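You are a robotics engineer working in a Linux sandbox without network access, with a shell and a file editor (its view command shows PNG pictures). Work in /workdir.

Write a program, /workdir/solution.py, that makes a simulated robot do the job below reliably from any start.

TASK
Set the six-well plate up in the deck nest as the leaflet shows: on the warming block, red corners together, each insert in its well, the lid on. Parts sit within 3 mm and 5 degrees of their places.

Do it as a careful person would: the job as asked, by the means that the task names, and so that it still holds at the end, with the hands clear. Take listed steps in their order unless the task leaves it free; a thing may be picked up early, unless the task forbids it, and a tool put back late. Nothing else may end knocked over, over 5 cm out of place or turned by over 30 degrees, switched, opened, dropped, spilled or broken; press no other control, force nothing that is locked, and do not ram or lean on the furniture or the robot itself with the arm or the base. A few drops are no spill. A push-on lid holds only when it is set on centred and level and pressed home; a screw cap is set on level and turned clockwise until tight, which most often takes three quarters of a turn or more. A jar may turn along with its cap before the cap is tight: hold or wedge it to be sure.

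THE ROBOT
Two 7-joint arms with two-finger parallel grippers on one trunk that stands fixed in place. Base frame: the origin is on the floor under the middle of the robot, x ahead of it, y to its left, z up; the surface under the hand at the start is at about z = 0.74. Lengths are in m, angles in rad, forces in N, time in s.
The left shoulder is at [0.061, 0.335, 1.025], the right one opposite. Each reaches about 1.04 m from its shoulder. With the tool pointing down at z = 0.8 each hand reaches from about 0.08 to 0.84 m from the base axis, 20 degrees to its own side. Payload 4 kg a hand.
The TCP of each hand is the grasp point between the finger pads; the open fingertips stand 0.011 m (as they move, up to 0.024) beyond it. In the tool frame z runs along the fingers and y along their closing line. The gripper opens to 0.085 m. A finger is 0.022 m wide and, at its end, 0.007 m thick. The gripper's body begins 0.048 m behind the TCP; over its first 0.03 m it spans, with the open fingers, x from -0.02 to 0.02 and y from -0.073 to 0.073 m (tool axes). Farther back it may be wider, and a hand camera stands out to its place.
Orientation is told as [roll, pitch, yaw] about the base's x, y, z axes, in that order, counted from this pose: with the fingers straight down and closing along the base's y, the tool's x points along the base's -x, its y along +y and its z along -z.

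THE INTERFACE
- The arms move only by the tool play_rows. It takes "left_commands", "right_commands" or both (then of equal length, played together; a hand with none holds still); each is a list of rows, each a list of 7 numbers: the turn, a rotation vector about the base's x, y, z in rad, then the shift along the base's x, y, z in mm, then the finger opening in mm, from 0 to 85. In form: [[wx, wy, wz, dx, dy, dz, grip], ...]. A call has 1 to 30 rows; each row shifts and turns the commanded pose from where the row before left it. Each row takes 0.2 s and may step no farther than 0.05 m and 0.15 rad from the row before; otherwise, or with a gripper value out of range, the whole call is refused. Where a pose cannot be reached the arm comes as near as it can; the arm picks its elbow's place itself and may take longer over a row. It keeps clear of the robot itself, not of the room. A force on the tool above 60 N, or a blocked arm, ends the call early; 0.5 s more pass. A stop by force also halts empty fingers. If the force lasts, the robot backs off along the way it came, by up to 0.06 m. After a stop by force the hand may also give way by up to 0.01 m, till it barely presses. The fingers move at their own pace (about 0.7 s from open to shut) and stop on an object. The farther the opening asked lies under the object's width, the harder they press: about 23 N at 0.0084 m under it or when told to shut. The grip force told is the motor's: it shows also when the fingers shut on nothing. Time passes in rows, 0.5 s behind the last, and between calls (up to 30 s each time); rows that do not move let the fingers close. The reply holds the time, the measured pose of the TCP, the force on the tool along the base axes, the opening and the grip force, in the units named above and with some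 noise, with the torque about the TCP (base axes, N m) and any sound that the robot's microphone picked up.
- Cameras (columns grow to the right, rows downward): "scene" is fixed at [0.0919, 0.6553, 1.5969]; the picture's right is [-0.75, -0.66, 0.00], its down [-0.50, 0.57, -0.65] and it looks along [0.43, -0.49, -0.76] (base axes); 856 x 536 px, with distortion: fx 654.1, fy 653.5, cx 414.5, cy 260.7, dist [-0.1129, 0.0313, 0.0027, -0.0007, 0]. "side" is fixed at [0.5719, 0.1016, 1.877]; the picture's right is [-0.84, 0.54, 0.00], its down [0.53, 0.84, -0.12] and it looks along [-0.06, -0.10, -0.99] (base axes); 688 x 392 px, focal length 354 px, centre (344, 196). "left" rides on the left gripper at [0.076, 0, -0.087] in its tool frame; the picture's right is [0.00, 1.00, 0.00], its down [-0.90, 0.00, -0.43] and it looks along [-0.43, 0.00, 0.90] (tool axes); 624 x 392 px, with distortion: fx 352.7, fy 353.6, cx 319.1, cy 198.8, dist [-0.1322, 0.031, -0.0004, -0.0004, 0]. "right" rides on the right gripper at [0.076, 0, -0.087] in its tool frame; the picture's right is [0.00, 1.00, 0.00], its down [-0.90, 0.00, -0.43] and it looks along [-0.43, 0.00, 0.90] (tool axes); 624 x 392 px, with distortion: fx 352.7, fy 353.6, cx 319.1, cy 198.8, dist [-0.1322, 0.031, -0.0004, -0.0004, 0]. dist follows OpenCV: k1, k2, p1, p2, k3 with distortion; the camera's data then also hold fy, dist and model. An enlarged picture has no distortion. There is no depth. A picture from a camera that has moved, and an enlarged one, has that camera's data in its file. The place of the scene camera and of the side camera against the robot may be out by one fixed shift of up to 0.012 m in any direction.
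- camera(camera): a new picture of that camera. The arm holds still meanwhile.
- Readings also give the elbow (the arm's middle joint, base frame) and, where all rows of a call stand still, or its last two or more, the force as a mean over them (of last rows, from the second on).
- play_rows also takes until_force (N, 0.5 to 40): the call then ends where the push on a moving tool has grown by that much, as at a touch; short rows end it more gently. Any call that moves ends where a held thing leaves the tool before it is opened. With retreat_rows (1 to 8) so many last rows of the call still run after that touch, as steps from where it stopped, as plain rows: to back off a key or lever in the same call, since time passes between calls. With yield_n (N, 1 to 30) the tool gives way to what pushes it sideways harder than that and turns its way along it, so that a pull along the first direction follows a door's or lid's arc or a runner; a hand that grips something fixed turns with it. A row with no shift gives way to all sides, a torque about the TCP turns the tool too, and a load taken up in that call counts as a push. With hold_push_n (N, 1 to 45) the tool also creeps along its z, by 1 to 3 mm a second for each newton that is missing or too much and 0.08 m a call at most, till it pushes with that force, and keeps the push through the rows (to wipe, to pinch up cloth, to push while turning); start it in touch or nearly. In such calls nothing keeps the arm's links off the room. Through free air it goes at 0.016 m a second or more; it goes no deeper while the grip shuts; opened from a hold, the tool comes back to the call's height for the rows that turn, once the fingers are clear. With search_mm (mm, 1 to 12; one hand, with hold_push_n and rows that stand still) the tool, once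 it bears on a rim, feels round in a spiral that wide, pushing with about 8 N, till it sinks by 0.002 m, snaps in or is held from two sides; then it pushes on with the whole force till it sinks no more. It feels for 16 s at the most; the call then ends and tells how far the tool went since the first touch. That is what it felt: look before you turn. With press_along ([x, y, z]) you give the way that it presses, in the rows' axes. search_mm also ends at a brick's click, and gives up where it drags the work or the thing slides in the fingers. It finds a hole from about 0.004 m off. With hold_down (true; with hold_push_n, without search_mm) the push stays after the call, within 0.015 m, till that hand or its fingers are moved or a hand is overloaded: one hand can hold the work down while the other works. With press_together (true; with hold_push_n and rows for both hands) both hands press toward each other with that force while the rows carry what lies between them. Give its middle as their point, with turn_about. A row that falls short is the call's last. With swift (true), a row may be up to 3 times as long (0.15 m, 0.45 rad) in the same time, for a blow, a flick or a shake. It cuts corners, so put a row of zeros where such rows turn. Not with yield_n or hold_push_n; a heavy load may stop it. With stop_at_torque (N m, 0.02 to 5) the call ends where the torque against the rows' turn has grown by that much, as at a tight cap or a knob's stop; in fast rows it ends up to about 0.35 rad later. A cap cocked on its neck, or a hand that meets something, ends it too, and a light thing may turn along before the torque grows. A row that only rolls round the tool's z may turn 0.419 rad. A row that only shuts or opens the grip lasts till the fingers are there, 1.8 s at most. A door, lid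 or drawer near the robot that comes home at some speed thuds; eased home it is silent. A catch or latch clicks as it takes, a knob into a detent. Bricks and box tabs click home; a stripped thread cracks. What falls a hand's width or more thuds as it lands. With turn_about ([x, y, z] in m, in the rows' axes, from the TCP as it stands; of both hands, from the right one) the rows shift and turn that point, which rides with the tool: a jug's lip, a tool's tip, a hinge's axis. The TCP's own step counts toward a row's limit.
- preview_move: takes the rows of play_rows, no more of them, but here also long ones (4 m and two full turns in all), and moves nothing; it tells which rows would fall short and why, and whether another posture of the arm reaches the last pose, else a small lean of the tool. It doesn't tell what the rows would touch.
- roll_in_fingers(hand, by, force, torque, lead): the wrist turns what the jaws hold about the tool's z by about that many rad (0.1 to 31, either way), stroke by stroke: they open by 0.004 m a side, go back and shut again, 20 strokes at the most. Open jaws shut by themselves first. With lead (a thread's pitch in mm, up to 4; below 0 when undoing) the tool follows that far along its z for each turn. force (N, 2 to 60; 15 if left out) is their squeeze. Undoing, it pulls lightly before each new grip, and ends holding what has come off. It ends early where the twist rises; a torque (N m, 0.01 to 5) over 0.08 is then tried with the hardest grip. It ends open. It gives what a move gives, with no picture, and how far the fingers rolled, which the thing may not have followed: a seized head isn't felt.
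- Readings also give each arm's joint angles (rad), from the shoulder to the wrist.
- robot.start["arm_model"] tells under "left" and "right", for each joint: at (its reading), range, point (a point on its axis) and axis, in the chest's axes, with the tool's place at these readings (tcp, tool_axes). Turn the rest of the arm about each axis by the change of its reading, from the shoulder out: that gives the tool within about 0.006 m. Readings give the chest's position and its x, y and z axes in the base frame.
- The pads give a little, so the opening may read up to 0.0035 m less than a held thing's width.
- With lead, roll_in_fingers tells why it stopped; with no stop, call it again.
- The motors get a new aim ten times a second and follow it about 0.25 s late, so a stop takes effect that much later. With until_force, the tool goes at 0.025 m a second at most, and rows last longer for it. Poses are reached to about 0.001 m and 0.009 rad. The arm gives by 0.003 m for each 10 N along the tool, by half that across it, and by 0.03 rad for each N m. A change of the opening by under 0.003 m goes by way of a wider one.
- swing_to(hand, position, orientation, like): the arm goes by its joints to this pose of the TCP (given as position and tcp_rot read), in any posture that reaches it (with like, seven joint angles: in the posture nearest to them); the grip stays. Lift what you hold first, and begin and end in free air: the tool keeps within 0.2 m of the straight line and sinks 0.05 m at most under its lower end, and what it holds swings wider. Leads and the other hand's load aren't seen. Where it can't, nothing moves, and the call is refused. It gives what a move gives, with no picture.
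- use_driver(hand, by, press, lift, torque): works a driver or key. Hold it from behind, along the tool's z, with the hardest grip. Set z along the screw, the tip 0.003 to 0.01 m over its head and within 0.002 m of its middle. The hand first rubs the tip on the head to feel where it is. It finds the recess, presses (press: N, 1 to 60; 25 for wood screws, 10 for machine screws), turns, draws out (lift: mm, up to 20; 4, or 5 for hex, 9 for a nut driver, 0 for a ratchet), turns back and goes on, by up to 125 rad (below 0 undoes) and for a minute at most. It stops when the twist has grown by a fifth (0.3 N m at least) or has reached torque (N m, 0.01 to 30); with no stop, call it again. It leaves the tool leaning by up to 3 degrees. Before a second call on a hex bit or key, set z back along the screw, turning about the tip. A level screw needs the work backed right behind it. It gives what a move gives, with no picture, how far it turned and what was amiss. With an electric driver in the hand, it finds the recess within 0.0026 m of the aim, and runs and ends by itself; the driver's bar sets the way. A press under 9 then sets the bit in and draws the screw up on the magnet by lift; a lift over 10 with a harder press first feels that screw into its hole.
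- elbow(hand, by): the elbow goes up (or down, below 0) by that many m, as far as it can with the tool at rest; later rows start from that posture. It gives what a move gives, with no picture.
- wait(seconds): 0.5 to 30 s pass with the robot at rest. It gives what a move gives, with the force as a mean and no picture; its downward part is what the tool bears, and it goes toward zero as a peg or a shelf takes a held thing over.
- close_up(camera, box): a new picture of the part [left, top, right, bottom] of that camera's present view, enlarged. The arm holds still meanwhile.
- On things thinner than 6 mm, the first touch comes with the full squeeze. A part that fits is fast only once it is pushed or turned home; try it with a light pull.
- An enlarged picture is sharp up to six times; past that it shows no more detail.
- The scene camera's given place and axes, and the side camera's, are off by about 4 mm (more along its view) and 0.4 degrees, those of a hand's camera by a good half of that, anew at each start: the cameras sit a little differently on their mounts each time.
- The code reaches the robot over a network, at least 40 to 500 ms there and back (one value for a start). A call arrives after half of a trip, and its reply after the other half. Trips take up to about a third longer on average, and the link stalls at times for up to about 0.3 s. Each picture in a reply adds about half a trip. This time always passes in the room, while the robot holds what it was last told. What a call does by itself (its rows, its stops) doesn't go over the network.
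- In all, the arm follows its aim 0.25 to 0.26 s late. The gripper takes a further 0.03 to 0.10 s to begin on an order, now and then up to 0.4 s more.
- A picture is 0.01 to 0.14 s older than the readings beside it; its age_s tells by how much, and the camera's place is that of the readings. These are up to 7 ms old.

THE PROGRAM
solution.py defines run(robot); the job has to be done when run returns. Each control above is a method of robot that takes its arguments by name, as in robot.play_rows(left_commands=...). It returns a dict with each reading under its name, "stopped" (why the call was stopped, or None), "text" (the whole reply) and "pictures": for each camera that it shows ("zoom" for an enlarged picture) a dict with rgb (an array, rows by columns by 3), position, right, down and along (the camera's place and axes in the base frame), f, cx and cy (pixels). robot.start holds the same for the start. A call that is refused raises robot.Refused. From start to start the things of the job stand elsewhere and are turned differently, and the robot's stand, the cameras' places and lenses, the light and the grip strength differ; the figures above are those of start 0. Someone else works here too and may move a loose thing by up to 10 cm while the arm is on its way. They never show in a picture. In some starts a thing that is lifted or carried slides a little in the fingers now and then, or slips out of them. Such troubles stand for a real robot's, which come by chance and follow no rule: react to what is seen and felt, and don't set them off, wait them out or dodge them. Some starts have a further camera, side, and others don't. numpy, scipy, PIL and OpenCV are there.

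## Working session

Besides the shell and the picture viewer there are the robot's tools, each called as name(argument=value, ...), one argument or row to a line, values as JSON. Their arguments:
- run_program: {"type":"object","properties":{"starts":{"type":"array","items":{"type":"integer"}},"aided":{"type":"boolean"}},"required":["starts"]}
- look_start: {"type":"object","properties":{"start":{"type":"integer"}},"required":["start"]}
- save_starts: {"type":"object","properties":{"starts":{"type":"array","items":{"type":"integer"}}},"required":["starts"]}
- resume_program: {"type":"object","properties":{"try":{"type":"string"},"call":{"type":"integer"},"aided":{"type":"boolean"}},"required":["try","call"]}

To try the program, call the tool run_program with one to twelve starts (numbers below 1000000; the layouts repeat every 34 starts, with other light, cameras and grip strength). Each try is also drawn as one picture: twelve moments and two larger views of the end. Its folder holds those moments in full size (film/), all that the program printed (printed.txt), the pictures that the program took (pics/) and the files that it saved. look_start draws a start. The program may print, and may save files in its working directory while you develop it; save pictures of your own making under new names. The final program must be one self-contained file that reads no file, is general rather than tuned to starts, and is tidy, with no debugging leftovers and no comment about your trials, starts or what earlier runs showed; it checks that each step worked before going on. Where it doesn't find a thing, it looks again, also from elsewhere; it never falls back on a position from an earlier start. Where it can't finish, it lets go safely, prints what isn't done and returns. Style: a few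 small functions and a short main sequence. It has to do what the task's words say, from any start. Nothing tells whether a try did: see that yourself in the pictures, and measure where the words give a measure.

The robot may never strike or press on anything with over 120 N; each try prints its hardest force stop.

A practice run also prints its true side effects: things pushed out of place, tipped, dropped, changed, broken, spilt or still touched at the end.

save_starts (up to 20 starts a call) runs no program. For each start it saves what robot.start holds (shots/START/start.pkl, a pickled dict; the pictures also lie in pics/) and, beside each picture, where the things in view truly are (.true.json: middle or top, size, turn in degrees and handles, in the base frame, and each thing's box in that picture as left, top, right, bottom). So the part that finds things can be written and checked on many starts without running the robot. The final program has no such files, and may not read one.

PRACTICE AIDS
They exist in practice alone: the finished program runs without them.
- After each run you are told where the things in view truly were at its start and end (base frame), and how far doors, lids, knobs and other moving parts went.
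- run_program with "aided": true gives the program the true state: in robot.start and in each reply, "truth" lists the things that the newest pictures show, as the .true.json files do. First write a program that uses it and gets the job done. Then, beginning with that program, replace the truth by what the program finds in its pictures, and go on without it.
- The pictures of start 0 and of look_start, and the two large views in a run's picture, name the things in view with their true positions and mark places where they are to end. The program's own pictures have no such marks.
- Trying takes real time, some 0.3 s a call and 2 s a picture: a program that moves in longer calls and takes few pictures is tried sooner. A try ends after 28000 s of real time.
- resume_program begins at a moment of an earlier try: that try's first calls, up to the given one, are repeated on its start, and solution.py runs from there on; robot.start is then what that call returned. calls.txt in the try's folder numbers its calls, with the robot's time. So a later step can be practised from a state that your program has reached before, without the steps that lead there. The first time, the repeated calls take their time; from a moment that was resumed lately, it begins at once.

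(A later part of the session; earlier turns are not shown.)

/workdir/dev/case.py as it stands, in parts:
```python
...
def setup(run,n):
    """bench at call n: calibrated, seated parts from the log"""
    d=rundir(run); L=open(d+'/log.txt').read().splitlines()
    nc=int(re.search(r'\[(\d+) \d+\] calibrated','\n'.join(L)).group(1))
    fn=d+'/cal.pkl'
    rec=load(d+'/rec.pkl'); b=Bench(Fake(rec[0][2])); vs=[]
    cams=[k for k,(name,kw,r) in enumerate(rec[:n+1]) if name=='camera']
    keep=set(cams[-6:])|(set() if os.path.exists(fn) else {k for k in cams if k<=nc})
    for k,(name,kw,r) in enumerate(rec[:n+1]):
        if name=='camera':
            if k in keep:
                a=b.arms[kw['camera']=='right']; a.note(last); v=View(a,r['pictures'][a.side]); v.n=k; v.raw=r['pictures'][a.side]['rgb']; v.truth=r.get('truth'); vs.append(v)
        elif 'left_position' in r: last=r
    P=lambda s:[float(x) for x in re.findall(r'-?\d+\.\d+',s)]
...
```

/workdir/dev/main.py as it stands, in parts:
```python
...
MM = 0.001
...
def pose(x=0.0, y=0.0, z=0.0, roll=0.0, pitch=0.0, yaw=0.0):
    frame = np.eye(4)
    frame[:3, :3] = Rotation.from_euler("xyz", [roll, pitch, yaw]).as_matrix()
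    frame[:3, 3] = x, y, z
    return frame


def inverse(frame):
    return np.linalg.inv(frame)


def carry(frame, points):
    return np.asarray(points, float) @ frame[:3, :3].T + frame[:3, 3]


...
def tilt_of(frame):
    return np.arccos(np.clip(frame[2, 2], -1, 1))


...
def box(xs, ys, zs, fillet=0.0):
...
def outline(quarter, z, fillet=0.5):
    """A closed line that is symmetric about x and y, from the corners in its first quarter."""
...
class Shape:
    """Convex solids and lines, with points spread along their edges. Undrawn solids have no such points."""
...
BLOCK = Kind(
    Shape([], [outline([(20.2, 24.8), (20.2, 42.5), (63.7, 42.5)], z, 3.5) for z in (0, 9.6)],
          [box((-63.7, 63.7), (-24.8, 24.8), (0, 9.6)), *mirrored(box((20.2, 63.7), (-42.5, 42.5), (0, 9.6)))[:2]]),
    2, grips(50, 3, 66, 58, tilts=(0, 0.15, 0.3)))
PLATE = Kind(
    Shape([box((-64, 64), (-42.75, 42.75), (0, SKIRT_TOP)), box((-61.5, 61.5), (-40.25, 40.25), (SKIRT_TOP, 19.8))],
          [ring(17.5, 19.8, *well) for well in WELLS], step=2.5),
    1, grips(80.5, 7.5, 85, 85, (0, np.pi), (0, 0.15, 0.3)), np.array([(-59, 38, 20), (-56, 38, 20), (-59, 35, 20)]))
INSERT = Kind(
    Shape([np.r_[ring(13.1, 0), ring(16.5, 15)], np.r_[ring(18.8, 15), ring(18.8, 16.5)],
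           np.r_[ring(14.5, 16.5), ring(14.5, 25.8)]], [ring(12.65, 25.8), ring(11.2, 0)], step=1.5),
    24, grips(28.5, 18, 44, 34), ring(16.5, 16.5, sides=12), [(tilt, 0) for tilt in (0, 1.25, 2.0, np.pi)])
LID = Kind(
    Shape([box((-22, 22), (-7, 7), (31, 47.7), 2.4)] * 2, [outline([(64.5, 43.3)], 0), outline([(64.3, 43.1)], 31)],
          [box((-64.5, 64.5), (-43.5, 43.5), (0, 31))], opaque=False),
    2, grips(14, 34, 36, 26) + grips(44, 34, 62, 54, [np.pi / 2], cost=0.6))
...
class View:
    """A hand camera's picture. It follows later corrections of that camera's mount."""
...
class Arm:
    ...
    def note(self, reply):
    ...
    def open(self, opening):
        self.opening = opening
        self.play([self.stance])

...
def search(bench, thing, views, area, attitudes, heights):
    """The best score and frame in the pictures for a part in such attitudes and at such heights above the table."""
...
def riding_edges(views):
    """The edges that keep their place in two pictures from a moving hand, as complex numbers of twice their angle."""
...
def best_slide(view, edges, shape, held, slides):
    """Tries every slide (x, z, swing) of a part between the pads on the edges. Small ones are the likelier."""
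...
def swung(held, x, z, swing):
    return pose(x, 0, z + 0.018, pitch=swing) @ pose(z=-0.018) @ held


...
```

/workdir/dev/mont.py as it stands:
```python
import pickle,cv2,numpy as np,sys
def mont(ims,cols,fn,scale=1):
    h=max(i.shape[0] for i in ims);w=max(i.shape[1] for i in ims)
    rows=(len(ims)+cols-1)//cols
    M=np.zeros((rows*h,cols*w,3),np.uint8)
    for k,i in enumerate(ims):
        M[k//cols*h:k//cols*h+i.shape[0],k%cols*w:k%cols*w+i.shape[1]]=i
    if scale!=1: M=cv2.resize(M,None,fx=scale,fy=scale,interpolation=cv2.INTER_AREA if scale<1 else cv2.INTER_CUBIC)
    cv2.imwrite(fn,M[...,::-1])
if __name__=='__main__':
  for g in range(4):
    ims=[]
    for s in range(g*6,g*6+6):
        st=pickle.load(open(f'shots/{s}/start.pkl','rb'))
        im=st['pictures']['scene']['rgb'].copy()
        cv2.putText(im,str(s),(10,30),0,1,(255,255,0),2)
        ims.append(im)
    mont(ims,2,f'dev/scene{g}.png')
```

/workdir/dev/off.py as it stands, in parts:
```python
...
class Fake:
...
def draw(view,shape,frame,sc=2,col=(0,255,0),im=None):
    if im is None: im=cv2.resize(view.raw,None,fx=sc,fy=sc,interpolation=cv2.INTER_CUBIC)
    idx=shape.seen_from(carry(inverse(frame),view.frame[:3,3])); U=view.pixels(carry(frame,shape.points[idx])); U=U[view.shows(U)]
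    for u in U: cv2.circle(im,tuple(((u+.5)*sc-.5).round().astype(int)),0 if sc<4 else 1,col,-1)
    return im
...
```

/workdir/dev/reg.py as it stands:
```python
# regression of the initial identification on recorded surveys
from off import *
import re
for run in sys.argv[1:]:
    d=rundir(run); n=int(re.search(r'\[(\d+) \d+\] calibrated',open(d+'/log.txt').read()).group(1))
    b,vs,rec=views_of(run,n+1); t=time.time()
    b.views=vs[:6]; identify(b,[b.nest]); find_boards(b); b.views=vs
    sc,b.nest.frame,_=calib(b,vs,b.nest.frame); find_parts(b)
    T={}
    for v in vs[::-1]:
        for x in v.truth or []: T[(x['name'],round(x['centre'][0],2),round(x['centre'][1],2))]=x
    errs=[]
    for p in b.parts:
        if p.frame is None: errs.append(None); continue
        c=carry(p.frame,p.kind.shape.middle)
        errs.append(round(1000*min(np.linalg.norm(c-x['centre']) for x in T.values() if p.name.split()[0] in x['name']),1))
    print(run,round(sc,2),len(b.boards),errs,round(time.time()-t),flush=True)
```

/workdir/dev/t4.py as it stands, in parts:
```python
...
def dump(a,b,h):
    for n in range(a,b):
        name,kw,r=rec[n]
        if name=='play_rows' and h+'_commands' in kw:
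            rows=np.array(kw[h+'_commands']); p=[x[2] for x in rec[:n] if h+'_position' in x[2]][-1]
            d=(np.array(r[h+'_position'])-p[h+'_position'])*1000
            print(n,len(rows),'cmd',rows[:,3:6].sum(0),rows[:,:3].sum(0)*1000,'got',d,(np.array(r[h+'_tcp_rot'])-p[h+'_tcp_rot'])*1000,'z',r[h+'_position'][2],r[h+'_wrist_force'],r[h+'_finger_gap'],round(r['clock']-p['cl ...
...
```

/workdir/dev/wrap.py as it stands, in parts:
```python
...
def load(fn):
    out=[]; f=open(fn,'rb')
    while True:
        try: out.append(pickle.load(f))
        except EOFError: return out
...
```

View /workdir/runs/020_start4/film.png

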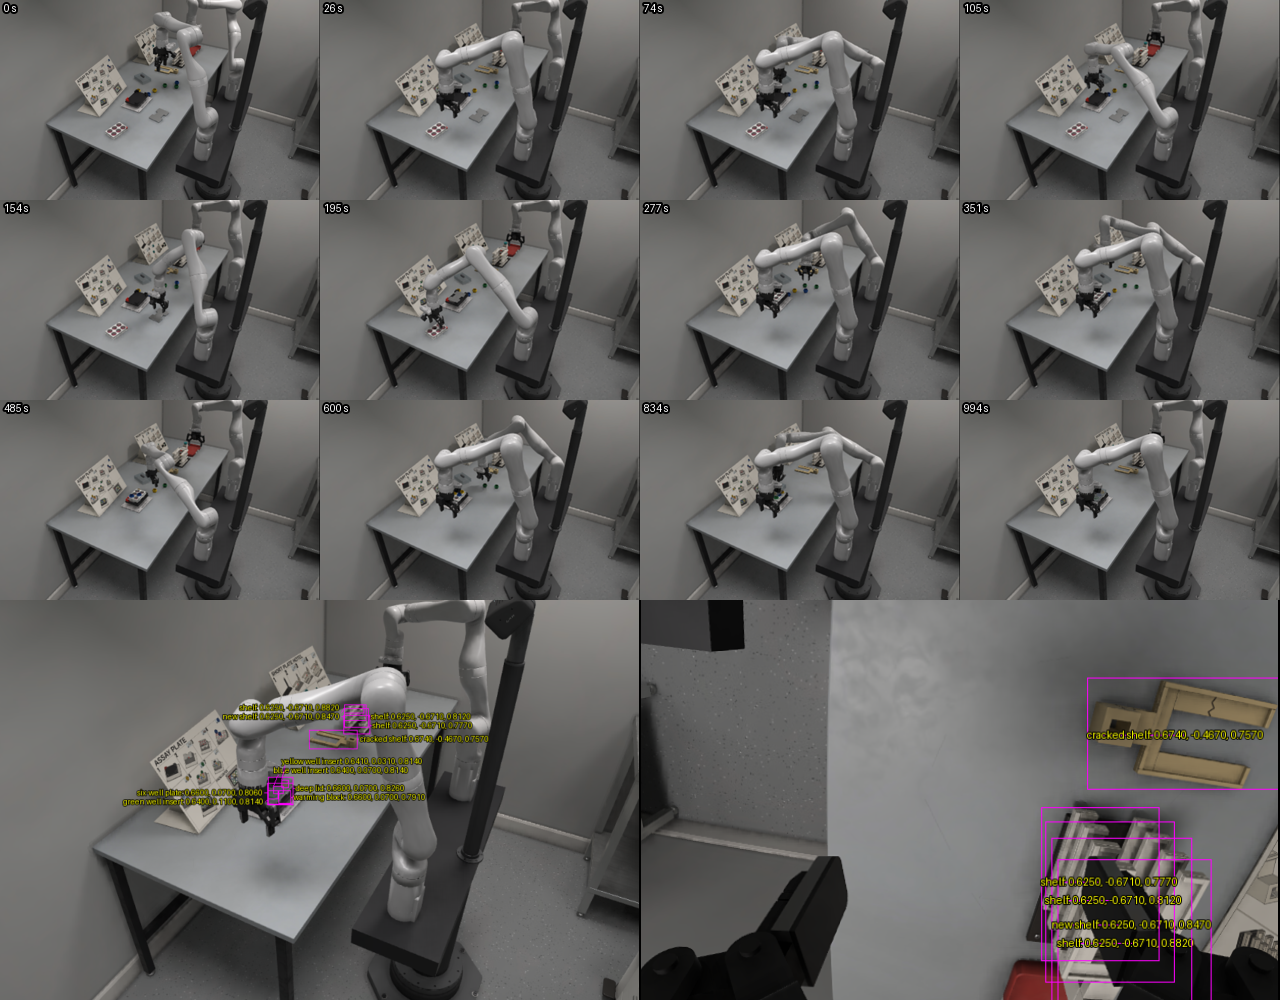

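```bash
cd /workdir/dev && grep -A45 "PLAN lid" ../runs/020_start4/log.txt | cut -c1-190; cat > sl2.py <<'EOF'
from case import *
b,t,vs=setup('020_start4',353); v1,v2=vs[-2:]
E=riding_edges([v1,v2])
im=np.clip(np.abs(E)*255,0,255).astype(np.uint8)
mont([cv2.resize(x,None,fx=1.5,fy=1.5) for x in (v1.raw,v2.raw,np.dstack([im]*3),vs[-3].raw)],2,'a.png')
EOF
python sl2.py
```

```text
[338 192] PLAN lid (791.4,-228.4,739.9 y156.2 t0.0) right cost 1.43 0.75 14 [ 789.6 -227.6  800.2   -6.8  -15.8 -202.8] -> (660.2,69.7,801.9 y-89.8 t0.0)
[343 193]   measure lid 0.74 (790.7,-228.6,739.9 y156.1 t0.0) d [-0.7 -0.2 -0.0] err[-0.3  0.4 -0.2] t0
[353 196]   load 0.53 shift 20.0 [-5.4 14.2  0.6] gap 14.2 err[ 0.5 -1.5 -8.1] t2  t0.7)
[359 200]   load 0.54 shift 0.0 [0.0 0.0 0.0] gap 14.2 err[ 0.2 -2.0 -8.3] t1  t0.2)
[363 200]   sink 2 touch [-0.1  0.4  6.5  0.1  0.1  0.1] [-0.5, -0.1, 0.7] [-0.01, -0.01, -0.02]
[367 200]   sink 1 touch [ 2.3 -0.9  6.5  0.0  0.0  0.2] [-0.8, 0.1, 1.2] [-0.04, -0.02, 0.0]
[372 200]   sink 2 touch [ 1.1  0.1  6.5 -0.0  0.1  0.3] [-0.4, 0.8, 1.3] [-0.08, 0.0, 0.0]
[379 203]   load 0.51 shift 0.4 [ 0.0 -0.2  0.3] gap 14.2 err[-0.4 -1.7 -8.6] t1  t0.5)
[385 203]   sink 4 touch [-0.0 -0.3  6.3 -0.2  0.0 -0.2] [0.9, -0.6, -1.3] [0.02, 0.03, -0.01]
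[391 203]   sink 3 touch [-0.2 -0.6  6.1 -0.3 -0.1 -0.2] [0.0, -0.2, 0.5] [-0.06, -0.03, -0.01]
[397 203]   sink 3 there [ 0.8 -1.1 -3.8  0.2  0.3 -0.2] [0.2, -0.2, -0.2] [0.03, 0.03, 0.02]
[404 207]   load 0.47 shift 0.4 [ 0.1  0.0 -0.3] gap 14.2 err[-0.5 -1.5 -7.9] t1  t0.4)
[406 207]   sink 0 touch [-0.0 -1.2  6.7 -0.1  0.1 -0.1] [1.0, 0.5, 0.5] [-0.05, -0.05, 0.02]
[412 207]   sink 3 touch [ 0.2  0.2  6.7 -0.0  0.1  0.3] [0.2, -0.4, 0.5] [-0.11, -0.01, 0.02]
[415 207]   sink 0 touch [-0.3 -0.2  6.3  0.2 -0.1  0.1] [0.6, -0.6, -0.3] [-0.04, 0.0, 0.0]
[416 207] PRINT Trying again: the lid slipped out of the fingers.
[428 207]   lost []
[428 210]   search 3 1 1 0.2 0.0 None 
[428 285]   search 3 13 10 0.58 0.58 (660.7,69.7,802.9 y-89.7 t1.5) err[0.1 0.0 0.8] t0
[437 304]   search 3 13 10 0.54 0.54 (660.1,69.9,803.0 y90.2 t0.5) err[-0.1  0.1  0.9] t0
[437 304]   measure lid 0.53 (659.9,70.3,801.9 y-89.7 t0.0) d [-0.4  0.6  0.0] err[-0.1  0.3 -0.2] t0
[437 305] found lid (659.9,70.3,801.9 y-89.7 t0.0) err[-0.1  0.3 -0.2] t0
[438 305] PRINT The plate is set up.
```

View /workdir/dev/a.png

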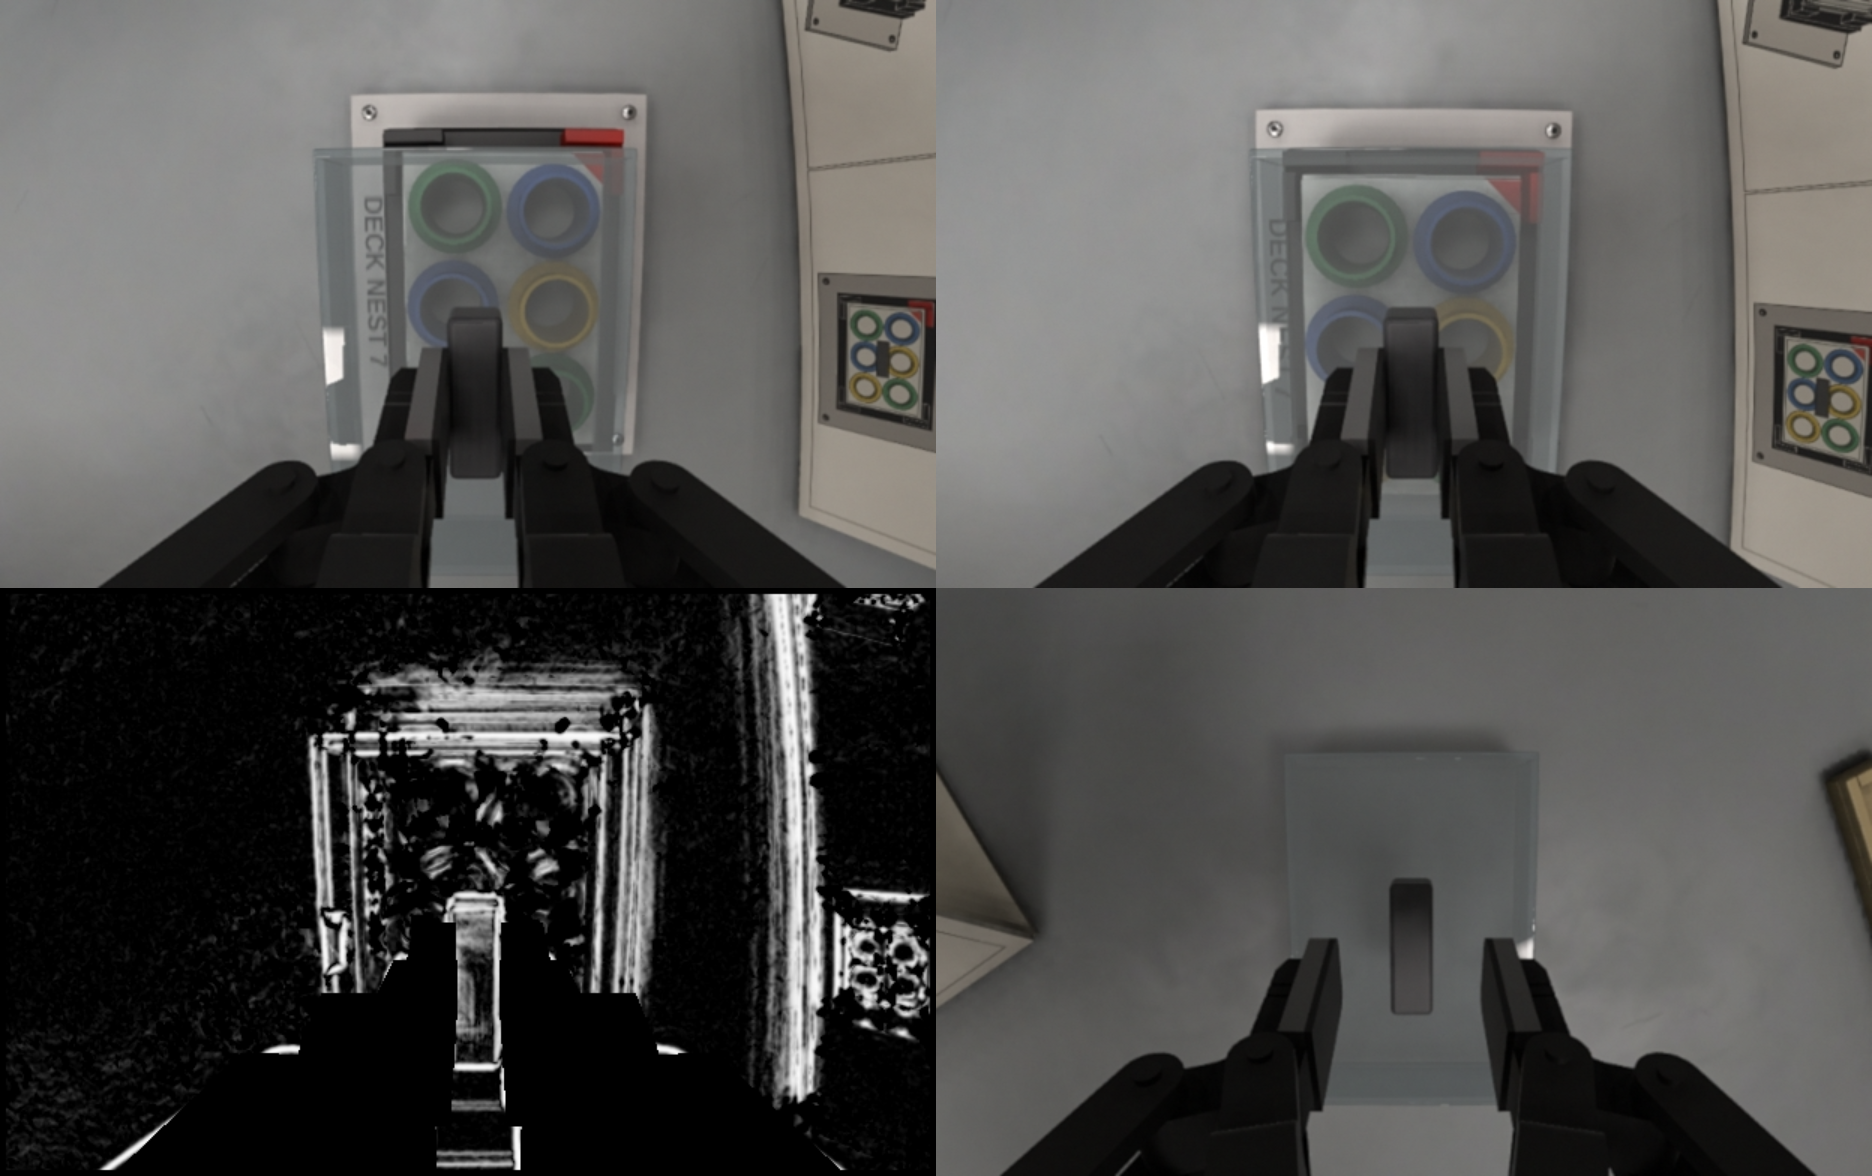

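```bash
cd /workdir/dev && cat > sl2.py <<'EOF'
from case import *
b,t,vs=setup('020_start4',353); v1,v2=vs[-2:]
E=riding_edges([v1,v2])
T=[x for x in v2.truth if 'lid' in x['name']][0]; print(T)
for g in LID.grips:
    F=v2.tool@inverse(g.frame)
    if g.width==14 and tilt_of(F)<.05: held=inverse(g.frame)
print('nominal',(carry(v2.tool@held,LID.shape.middle)-T['centre'])*1000)
res={}
for z in np.arange(-2,17,1)*MM:
    best=(-9,)
    for sw in np.arange(-.08,.081,.01):
        for x in np.arange(-10,3.1,.3)*MM:
            s,_=best_slide(v2,E,LID.shape,swung(held,x,z,sw),([0],[0],[0])); best=max(best,(s,x,z,sw))
    h=swung(held,*best[1:]); res[round(z*1000)]=h
    print(round(best[0],3),np.round(np.array(best[1:])*[1000,1000,57.3],1),(carry(v2.tool@h,LID.shape.middle)-T['centre'])*1000)
ims=[draw(v2,LID.shape,v2.tool@res[z],4)[300:1400,750:1800] for z in (6,14)]
mont(ims,2,'a.png')
EOF
python sl2.py
```

```text
{'name': 'deep lid', 'centre': [0.66, 0.071, 0.859], 'size': [0.129, 0.087, 0.047], 'yaw': -90.0, 'tilt': 2, 'foot_top_z': [0.834, 0.885]}
nominal [ 0.5 -0.9  5.5]
0.375 [ 2.0 -2.0 -3.4] [ 0.5 -0.7  8.2]
0.4 [ 2.0 -1.0 -4.0] [ 0.5 -0.6  7.3]
0.426 [ 2.0  0.0 -4.0] [ 0.5 -0.3  6.4]
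0.449 [ 0.8  1.0 -2.3] [ 0.5 -0.6  4.9]
0.479 [ 0.8  2.0 -2.9] [ 0.5 -0.5  4.0]
0.512 [ 0.8  3.0 -2.9] [ 0.5 -0.2  3.1]
0.531 [-1.0  4.0  1.7] [ 0.5 -0.1  1.3]
0.533 [-1.3  5.0  1.7] [ 0.5 -0.0  0.2]
0.514 [-1.9  6.0  4.0] [ 0.5  0.5 -1.0]
0.493 [-2.5  7.0  3.4] [ 0.5 -0.0 -2.1]
0.48 [-3.1  8.0 -0.0] [ 0.5 -1.4 -3.1]
0.475 [-3.1  9.0 -4.0] [ 0.5 -2.5 -3.7]
0.503 [-5.5 10.0 -2.9] [ 0.5 -4.1 -5.5]
0.533 [-7.0 11.0  0.6] [ 0.5 -4.1 -7.1]
0.55 [-4.6 12.0  1.1] [ 0.5 -1.3 -7.4]
0.574 [-4.9 13.0  0.6] [ 0.5 -1.5 -8.4]
0.556 [-5.5 14.0  1.7] [ 0.5 -1.4 -9.6]
0.511 [-6.1 15.0  2.9] [  0.5  -1.3 -10.8]
0.49 [-3.7 16.0  4.6] [  0.5   1.9 -11.1]
```

View /workdir/dev/a.png

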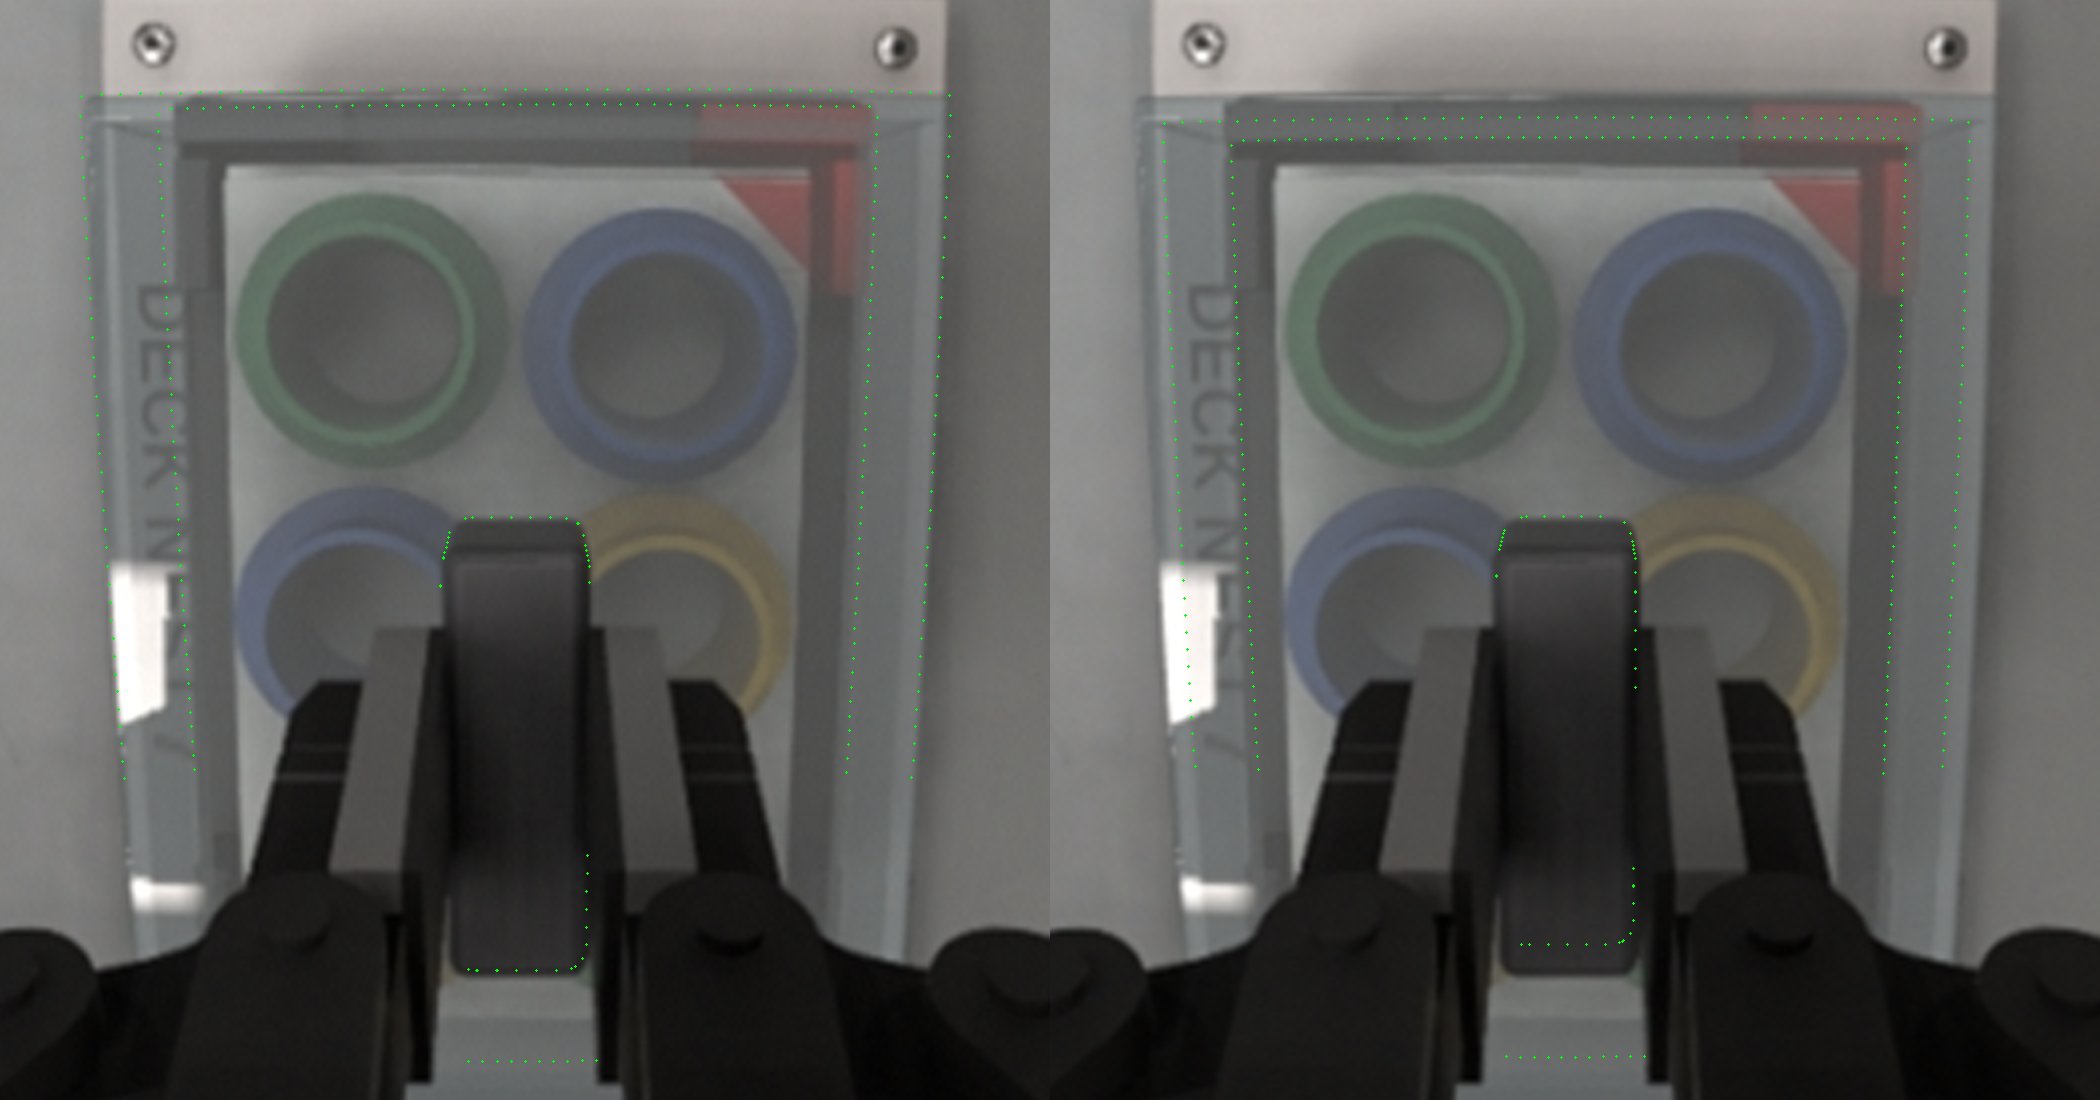

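```bash
cd /workdir/dev && cat > mkloads.py <<'EOF'
# collects the picture pairs of measure_load with the truth
from case import *
import gc
out=[]
for d in sorted(glob.glob('/workdir/runs/01[4678]*')+glob.glob('/workdir/runs/02*')):
    run=d.split('/')[-1]
    L=open(d+'/log.txt').read().splitlines()
    nc=int(re.search(r'\[(\d+) \d+\] calibrated','\n'.join(L)).group(1))
    b,_,_=setup(run,nc); rec=load(d+'/rec.pkl'); name=None; seen={}
    for l in L:
        if 'PLAN' in l: name=l[l.index('PLAN')+5:l.index('(')].strip()
        if ' load ' in l:
            n=int(l[1:].split()[0]); key=name.split()[-1]; seen[key]=seen.get(key,0)+1
            if seen[key]>(2 if key=='insert' else 3): continue
            cams=[k for k in range(n+1) if rec[k][0]=='camera'][-2:]; pair=[]
            for k in cams:
                side=rec[k][1]['camera']; pair.append((rec[k-1][2],rec[k][2]['pictures'][side]))
            arm=b.arms[side=='right']; arm.note(pair[1][0])
            T=[x for x in rec[cams[1]][2]['truth'] if name.split()[0] in x['name'] and name.split()[-1] in x['name']]
            if not T: continue
            T=min(T,key=lambda x:np.linalg.norm(x['centre']-arm.stance[:3]))
            out.append(dict(run=run,n=n,kind=key,side=side,mount=arm.mount,pair=pair,T=T,start=rec[0][2]))
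    del rec; gc.collect(); print(run,len(out),flush=True)
pickle.dump(out,open('loads.pkl','wb'))
EOF
timeout 570 python mkloads.py | tail -3
```

```text
020_start20 96
020_start4 103
020_start46 108
```

```bash
cd /workdir/dev && cat > tl.py <<'EOF'
from off import *
from scipy.spatial.transform import Rotation as Ro
D=pickle.load(open('loads.pkl','rb'))
K=dict(lid=LID,plate=PLATE,block=BLOCK,insert=INSERT)
def case(d):
    arm=Arm(Fake(d['start']),d['side']); arm.mount=d['mount']; vs=[]
    for r,p in d['pair']:
        arm.note(r); v=View(arm,p); v.raw=p['rgb']; vs.append(v)
    kind=K[d['kind']]; T=d['T']; tool=vs[1].tool
    yaw=np.arctan2(-tool[0,1],tool[1,1])
    if d['kind']!='insert': yaw+=np.round((np.radians(T['yaw'])-yaw)/(np.pi/2))*np.pi/2
    F=pose(*T['centre'],yaw=yaw)@pose(*-kind.shape.middle)
    held=inverse(tool)@F; held[1,3]-=carry(held,kind.shape.middle)[1]
    return vs,held,kind
def solve(vs,shape,held):
    edges, slide = m.riding_edges(vs), (0, 4 * MM, 0)
    for steps, count in (((0.6 * MM, MM, 0.02), (20, 10, 12)), ((0.15 * MM, 0.25 * MM, 0.005), (6, 6, 6))):
        slides = [middle + step * np.arange(-n, n + 1) for middle, step, n in zip(slide, steps, count)]
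        score, slide = m.best_slide(vs[-1], edges, shape, held, slides)
    return score,swung(held,*slide),edges
def test(key,shape=None,verbose=True):
    rows=[]
    for d in D:
        if d['kind']!=key or d['T']['tilt']>3: continue
        vs,held,kind=case(d); sh=shape or kind.shape
        down=vs[1].tool[2,:3]*-1
        score,h,E=solve(vs,sh,pose(*(-down*4*MM))@held)
        e=(carry(vs[1].tool@h,kind.shape.middle)-d['T']['centre'])*1000
        rival=max(m.best_slide(vs[1],E,sh,swung(held,0,z,0),(np.arange(-8,8,.5)*MM,[0],np.arange(-.1,.11,.02)))[0] for z in np.array([-9,-8,-7,-6,-5,-4,4,5,6,7,8,9])*MM)
        rows.append([score,rival,*e,np.degrees(tilt_of(vs[1].tool@h))])
        if verbose: print(d['run'],d['n'],round(score,2),round(rival,2),e,round(rows[-1][-1],1),d['T']['tilt'],flush=True)
    R=np.array(rows); print(key,len(R),'score',R[:,0].mean().round(3),'margin',(R[:,0]-R[:,1]).mean().round(3),(R[:,0]-R[:,1]).min().round(3),'rms',np.sqrt((R[:,2:]**2).mean(0)).round(2).tolist(),'max',abs(R[:,2:]).max(0).round(1).tolist(),flush=True)
def lid(w,zt,knob=2,bottom=True):
    lines=[outline([(64.5, 43.3)], 0), outline([(64.3, 43.1)], 31),outline([(64.3-w, 43.1-w)], zt)]+[outline([(64.5-w, 43.3-w)], 0)]*bottom
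    return Shape([box((-22, 22), (-7, 7), (31, 47.7), 2.4)] * knob, lines,[box((-64.5, 64.5), (-43.5, 43.5), (0, 31))], opaque=False)
if __name__=='__main__':
    test('lid')
    for a in ((1.5,29.5),(2,29),(2,29,4),(2,29,4,False)): print(a); test('lid',lid(*a),False)
EOF
timeout 575 python tl.py
```

```text
014_start10 319 0.42 0.37 [ 0.2 -0.3  0.0] 0.0 0
014_start11 359 0.45 0.39 [ 0.3 -0.0  1.0] 0.0 0
014_start13 289 0.43 0.35 [-0.2  0.2  0.5] 0.3 1
014_start14 283 0.51 0.45 [-0.5  0.4  0.0] 0.0 0
014_start15 303 0.43 0.33 [-0.0 -0.2  0.2] 0.0 0
014_start16 342 0.45 0.33 [ 0.3 -0.4  1.0] 0.6 0
014_start16 365 0.44 0.34 [0.4 0.0 0.5] 0.0 0
014_start8 314 0.52 0.44 [-0.7  0.5  0.8] 0.0 0
014_start9 298 0.49 0.41 [-0.5 -0.1  0.5] 0.0 0
017_start36 594 0.44 0.36 [-0.3 -0.5  0.0] 0.0 0
018_start41 714 0.44 0.38 [-0.1  0.2  0.3] 0.6 0
020_start12 330 0.5 0.44 [ 0.3  0.5 -0.2] 0.0 1
020_start20 326 0.45 0.4 [-0.3  0.8  1.3] 0.3 1
020_start4 353 0.55 0.52 [ 0.5 -1.5 -8.3] 0.6 2
020_start4 359 0.51 0.47 [ 0.2 -2.0 -8.1] 0.3 1
020_start4 379 0.49 0.46 [-0.4 -0.2 -0.0] 0.6 1
020_start46 324 0.45 0.32 [-0.0 -0.0  0.5] 0.0 1
lid 17 score 0.469 margin 0.073 0.034 rms [0.35, 0.69, 2.88, 0.3] max [0.7, 2.0, 8.3, 0.6]
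(1.5, 29.5)
lid 17 score 0.35 margin 0.022 -0.016 rms [0.35, 0.6, 0.97, 0.6] max [0.7, 1.0, 2.0, 0.9]
(2, 29)
lid 17 score 0.398 margin 0.077 0.04 rms [0.35, 0.45, 0.46, 0.55] max [0.7, 1.0, 1.0, 1.1]
(2, 29, 4)
lid 17 score 0.425 margin 0.103 0.073 rms [0.35, 0.51, 0.47, 0.53] max [0.7, 1.0, 0.8, 1.4]
(2, 29, 4, False)
lid 17 score 0.458 margin 0.131 0.074 rms [0.35, 0.4, 0.51, 0.48] max [0.7, 0.7, 1.0, 1.1]
```

```bash
cd /workdir/dev && cat > tl2.py <<'EOF'
from tl import *
if sys.argv[1]=='a':
    for a in ((2,29,3,False),(2.3,29,4,False),(2,28,4,False),(1.8,29,4,False),(2,29,6,False)): print(a); test('lid',lid(*a),False)
else:
    test('plate',None,False); test('block'); test('insert',None,False)
EOF
(timeout 575 python tl2.py a > a.txt &  timeout 575 python tl2.py b > b.txt; wait); cat a.txt b.txt
```

```text
(2, 29, 3, False)
lid 17 score 0.442 margin 0.118 0.073 rms [0.35, 0.38, 0.5, 0.48] max [0.7, 0.7, 1.0, 1.1]
(2.3, 29, 4, False)
lid 17 score 0.469 margin 0.146 0.085 rms [0.35, 0.35, 0.53, 0.51] max [0.7, 0.5, 1.0, 1.4]
(2, 28, 4, False)
lid 17 score 0.463 margin 0.135 0.06 rms [0.35, 0.37, 0.67, 0.5] max [0.7, 0.7, 1.2, 1.1]
(1.8, 29, 4, False)
lid 17 score 0.454 margin 0.133 0.098 rms [0.35, 0.39, 0.45, 0.5] max [0.7, 0.7, 0.8, 1.1]
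(2, 29, 6, False)
lid 17 score 0.485 margin 0.15 0.077 rms [0.35, 0.4, 0.48, 0.48] max [0.7, 0.7, 1.0, 1.1]
plate 22 score 0.781 margin 0.272 0.225 rms [0.36, 0.54, 0.8, 0.35] max [0.6, 1.1, 1.5, 0.9]
014_start10 76 0.77 0.67 [ 0.2 -0.1  0.3] 0.0 0
014_start10 102 0.79 0.7 [0.4 0.3 0.5] 0.0 0
014_start11 76 0.79 0.68 [-0.0  0.3 -0.5] 0.0 0
014_start11 97 0.79 0.67 [ 0.3 -0.4 -1.0] 0.3 0
014_start13 78 0.77 0.64 [ 0.2 -0.4 -0.3] 0.0 0
014_start14 80 0.74 0.64 [ 0.0  0.1 -0.5] 0.0 0
014_start15 75 0.75 0.63 [-0.2  0.3  0.5] 0.0 0
014_start16 78 0.79 0.68 [ 0.0 -0.7  0.0] 0.3 0
014_start16 97 0.77 0.64 [-0.1 -0.1  0.3] 0.3 0
014_start8 76 0.8 0.69 [-0.3  0.2  0.3] 0.0 0
014_start9 77 0.78 0.66 [0.1 0.5 0.0] 0.0 0
016_start20 74 0.77 0.7 [-0.3 -0.5 -0.2] 0.0 0
016_start36 103 0.79 0.67 [-0.2 -0.0  0.5] 0.3 0
017_start20 77 0.75 0.61 [-0.2  0.0  0.0] 0.6 0
017_start36 80 0.8 0.69 [ 0.4 -0.6  0.0] 0.3 0
017_start39 75 0.77 0.67 [-0.6 -0.3  1.0] 0.0 0
018_start39 73 0.8 0.67 [-0.0  0.7 -0.3] 0.0 0
018_start41 75 0.74 0.64 [0.0 0.1 0.5] 0.6 0
018_start41 99 0.73 0.61 [-0.4 -0.6  0.2] 0.3 0
018_start44 75 0.71 0.67 [-0.1  0.3  0.5] 0.0 1
018_start46 77 0.77 0.72 [-0.4  0.6  0.8] 0.0 0
020_start12 103 0.78 0.67 [ 0.4  0.6 -1.0] 0.3 0
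020_start20 103 0.77 0.63 [-0.4 -0.4 -0.5] 0.6 1
020_start4 76 0.8 0.68 [-0.4  0.5  0.3] 0.6 0
020_start46 77 0.73 0.64 [ 0.2 -0.4  0.2] 0.3 0
block 25 score 0.77 margin 0.107 0.044 rms [0.28, 0.42, 0.5, 0.28] max [0.6, 0.7, 1.0, 0.6]
insert 42 score 0.698 margin 0.086 0.041 rms [0.64, 0.9, 1.47, 0.48] max [1.5, 1.6, 3.0, 0.9]
```

```bash
cd /workdir/dev && python - <<'EOF'
s=open('main.py').read()
a='''    Shape([box((-22, 22), (-7, 7), (31, 47.7), 2.4)] * 2, [outline([(64.5, 43.3)], 0), outline([(64.3, 43.1)], 31)],
'''
b='''    Shape([box((-22, 22), (-7, 7), (31, 47.7), 2.4)] * 4,
          [outline([(64.5, 43.3)], 0), outline([(64.3, 43.1)], 31), outline([(62.3, 41.1)], 29)],
'''
assert a in s; open('main.py','w').write(s.replace(a,b))
EOF
cat > tl2.py <<'EOF'
from tl import *
test('insert')
EOF
(timeout 575 python tl2.py > a.txt & timeout 570 python reg.py 014_start8 014_start9 014_start10 014_start11 014_start13 014_start14 014_start15 014_start16 020_start4 | sed 's/np.float64//g' > b.txt; wait); cat a.txt b.txt; grep -B3 -A12 "yellow.*slipped" ../runs/020_start46/log.txt | cut -c1-170 | head -5;  grep -B12 "yellow.*slipped" ../runs/020_start46/log.txt | cut -c1-170;  grep -A12 "found yellow" ../runs/020_start46/log.txt | cut -c1-170
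```

```text
014_start10 160 0.73 0.66 [-0.1 -0.3 -1.5] 0.3 1
014_start10 187 0.73 0.61 [-0.9 -1.3 -1.2] 0.6 0
014_start11 175 0.64 0.54 [0.1 0.3 0.4] 0.3 1
014_start11 220 0.63 0.54 [ 0.4  0.2 -1.0] 0.0 0
014_start13 132 0.65 0.57 [ 0.4 -1.6 -2.0] 0.6 0
014_start13 159 0.7 0.61 [-0.1 -1.5 -2.0] 0.9 0
014_start14 128 0.77 0.67 [-0.1  0.9 -0.8] 0.0 0
014_start14 151 0.63 0.57 [ 0.9  1.5 -3.0] 0.3 1
014_start15 128 0.66 0.59 [ 0.4 -0.8 -1.2] 0.3 0
014_start15 153 0.76 0.68 [-1.3 -1.4 -2.3] 0.6 0
014_start16 164 0.65 0.57 [-0.2 -0.9 -0.7] 0.3 0
014_start16 187 0.69 0.6 [-0.8 -1.1 -1.0] 0.3 0
014_start8 136 0.7 0.57 [ 0.1 -0.2 -0.5] 0.9 0
014_start8 162 0.6 0.52 [ 0.9  1.2 -2.0] 0.3 0
014_start9 136 0.78 0.69 [-0.9 -0.4 -1.0] 0.6 1
014_start9 159 0.76 0.67 [-0.8 -0.9 -0.5] 0.6 0
016_start20 268 0.71 0.62 [-0.3  1.3 -2.8] 0.6 0
016_start20 326 0.69 0.59 [-0.4 -0.7 -0.7] 0.3 0
016_start36 182 0.66 0.53 [-0.0 -0.2  0.2] 0.0 1
016_start36 235 0.69 0.6 [ 0.4  0.5 -1.0] 0.3 0
017_start20 227 0.7 0.62 [ 0.4  0.3 -0.5] 0.0 0
017_start20 316 0.71 0.62 [ 0.2 -0.9 -1.0] 0.3 0
017_start36 176 0.68 0.62 [ 0.5  0.5 -1.5] 0.9 0
017_start36 235 0.74 0.64 [-0.9 -0.6 -0.0] 0.9 0
017_start39 156 0.66 0.57 [ 0.7  1.0 -0.2] 0.9 0
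017_start39 218 0.61 0.57 [ 1.1  1.1 -3.0] 0.6 0
018_start39 159 0.73 0.64 [-0.4  1.2 -2.0] 0.6 1
018_start39 319 0.67 0.56 [ 0.5 -0.6 -0.5] 0.6 0
018_start41 183 0.7 0.66 [ 0.1  0.1 -1.2] 0.3 0
018_start41 301 0.69 0.57 [ 0.6 -0.5 -0.5] 0.3 0
018_start44 173 0.75 0.65 [-0.9 -1.2 -1.2] 0.6 0
018_start44 233 0.77 0.69 [-0.3  0.0 -0.7] 0.3 1
018_start46 327 0.64 0.57 [ 0.8 -1.4 -0.8] 0.0 1
018_start46 420 0.7 0.64 [ 0.3 -0.4 -1.5] 0.3 0
020_start12 155 0.68 0.6 [ 0.7 -0.3 -1.3] 0.0 1
020_start12 178 0.71 0.65 [-0.0 -0.6 -2.0] 0.3 0
020_start20 166 0.67 0.61 [-0.0  1.2 -2.7] 0.6 1
020_start20 197 0.77 0.68 [-1.4 -1.2 -2.0] 0.6 1
020_start4 128 0.72 0.63 [-0.2 -0.9 -0.5] 0.3 0
020_start4 151 0.77 0.67 [-0.3  0.8 -1.5] 0.6 0
020_start46 129 0.63 0.56 [ 0.0 -0.4 -1.0] 0.0 1
020_start46 157 0.76 0.7 [-1.5 -0.1 -1.2] 0.6 0
insert 42 score 0.698 margin 0.086 0.041 rms [0.64, 0.9, 1.47, 0.48] max [1.5, 1.6, 3.0, 0.9]
014_start8 0.75 2 [(0.3), (0.6), (0.8), (0.4), (0.6), (0.6), (0.2), (0.2), (0.8)] 58
014_start9 0.73 2 [(0.5), (0.3), (0.2), (0.3), (0.3), (0.2), (0.2), (0.3), (0.6)] 51
014_start10 0.78 2 [(0.3), (0.7), (0.7), (0.4), (0.3), (0.7), (0.2), (0.2), (0.9)] 48
014_start11 0.73 2 [(0.4), (0.7), (0.6), (0.7), (0.2), (0.4), (0.1), (0.6), (0.6)] 49
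014_start13 0.72 2 [(0.8), (0.2), (0.5), (0.6), (0.4), (0.3), (0.3), (0.7), (0.6)] 49
014_start14 0.75 2 [(0.4), (0.3), (0.4), (0.3), (0.2), (0.5), (0.3), (0.5), (0.6)] 37
014_start15 0.72 2 [(0.9), (0.6), (0.4), (0.7), (0.1), (0.3), (0.3), (0.3), (0.4)] 31
014_start16 0.71 1 [(0.3), (0.5), (0.5), (0.3), (0.3), (0.5), (0.6), (0.6), (0.5)] 31
020_start4 0.68 2 [(0.2), (0.7), (0.3), (0.3), (0.7), (0.5), (0.6), (0.5), (0.6)] 29
[201 63]   seated [1, 1, 1, 1, 1, 0, 0, 0, 0]
[201 64] PLAN yellow insert (694.2,-279.8,740.2 y0.8 t0.0) right cost 0.63 0.0 28.5 [ 694.2 -279.8  781.7   -0.0    0.0 -269.2] -> (590.5,-118.7,801.2 y-90.1 t0.0)
[204 64]   measure yellow insert 0.8 (694.3,-279.9,740.2 y2.0 t0.0) d [ 0.1 -0.1  0.0] err[0.3 0.1 0.1] t0
[209 64] PRINT Trying again: the yellow insert slipped out of the fingers.
[221 65]   measure green insert 0.58 (751.7,-81.7,740.2 y8.5 t0.0) d [-0.1 -0.3  0.0] err[-0.3 -0.7  0.1] t0
[171 60]   measure yellow insert 0.81 (507.9,-23.1,740.2 y10.9 t0.0) d [ 0.3 -0.2 -0.0] err[-0.1 -0.1  0.1] t0
[181 62]   load 0.82 shift 1.2 [-0.7 -0.2 -0.3] gap 29.0 err[-0.2  0.1  0.5] t0  t0.2)
[186 62]   sink 3 touch [ 0.2  1.3  3.0 -0.2  0.3  0.1] [-0.9, -0.6, 0.8] [0.02, -0.01, 0.02]
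[192 62]   sink 3 touch [-0.6 -1.0  2.3  0.2 -0.0  0.1] [0.8, 0.9, -0.6] [0.03, 0.0, -0.02]
[195 62]   sink 0 touch [ 0.1 -0.3  0.4 -0.2  0.1 -0.2] [-0.3, -0.1, 0.5] [0.0, -0.03, -0.02]
[198 62]   let go [ 629.4  -81.8  893.3   -0.5    0.0 -270.3]
[201 62]   measure blue insert 0.65 (629.1,-39.7,801.2 y-90.1 t0.0) d [-0.6  0.8 -0.0] err[0.1 0.3 0.1] t0
[201 63]   measure blue insert 0.79 (589.1,-79.0,801.2 y-91.2 t0.0) d [-1.4  0.5 -0.0] err[ 0.1 -0.0  0.1] t0
[201 63]   measure yellow insert 0.8 (629.9,-79.8,801.2 y-90.4 t0.0) d [ 0.3 -0.3 -0.0] err[-0.1  0.2  0.1] t0
[201 63]   seated [1, 1, 1, 1, 1, 0, 0, 0, 0]
[201 64] PLAN yellow insert (694.2,-279.8,740.2 y0.8 t0.0) right cost 0.63 0.0 28.5 [ 694.2 -279.8  781.7   -0.0    0.0 -269.2] -> (590.5,-118.7,801.2 y-90.1 t0.0)
[204 64]   measure yellow insert 0.8 (694.3,-279.9,740.2 y2.0 t0.0) d [ 0.1 -0.1  0.0] err[0.3 0.1 0.1] t0
[209 64] PRINT Trying again: the yellow insert slipped out of the fingers.
[230 107] found yellow insert (685.3,-266.4,739.5 y-177.6 t0.0) err[ 0.3 -0.4 -0.6] t0
[230 108] PLAN yellow insert (685.3,-266.4,739.5 y-177.6 t0.0) right cost 0.74 0.0 28.5 [ 685.3 -266.4  781.0    0.0    0.0 -102.6] -> (590.5,-118.7,801.2 y-90.1 t0.0)
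[233 108]   measure yellow insert 0.72 (685.2,-266.6,739.5 y-176.5 t0.0) d [-0.1 -0.3  0.0] err[ 0.2 -0.6 -0.6] t0
[245 110]   load 0.74 shift 0.4 [-0.1  0.0 -0.3] gap 28.1 err[-0.4 -0.5 -1.2] t0  t0.3)
[248 110]   sink 1 touch [ 0.2 -1.3 -1.0  0.1 -0.1 -0.2] [-0.6, 0.0, 0.8] [-0.01, -0.02, -0.02]
[251 110]   let go [ 590.8 -120.2  894.6    0.4   -0.2 -105.3]
[254 110]   measure blue insert 0.79 (629.6,-39.6,801.2 y-89.9 t0.0) d [-0.1  0.8 -0.0] err[0.6 0.4 0.1] t0
[254 111]   measure blue insert 0.8 (589.7,-79.1,801.2 y-90.2 t0.0) d [-0.8  0.4 -0.0] err[-0.3 -0.1  0.1] t0
[254 111]   measure yellow insert 0.83 (630.6,-79.6,801.2 y-89.0 t0.0) d [ 0.9 -0.0 -0.0] err[0.6 0.4 0.1] t0
[254 112]   measure yellow insert 0.85 (591.3,-119.1,801.2 y-90.1 t0.0) d [ 0.8 -0.4 -0.0] err[ 0.3 -0.1  0.1] t0
[254 112]   seated [1, 1, 1, 1, 1, 1, 0, 0, 0]
[254 130] PLAN green insert (751.9,-81.4,740.2 y10.1 t0.0) right cost 2.19 0.75 28.5 [ 751.3  -83.1  783.9   16.1   -6.0 -110.7] -> (629.6,-118.7,801.2 y-90.1 t0.0)
[257 130]   measure green insert 0.77 (752.0,-81.5,740.2 y10.2 t0.0) d [ 0.1 -0.1  0.0] err[-0.0 -0.5  0.1] t0
```

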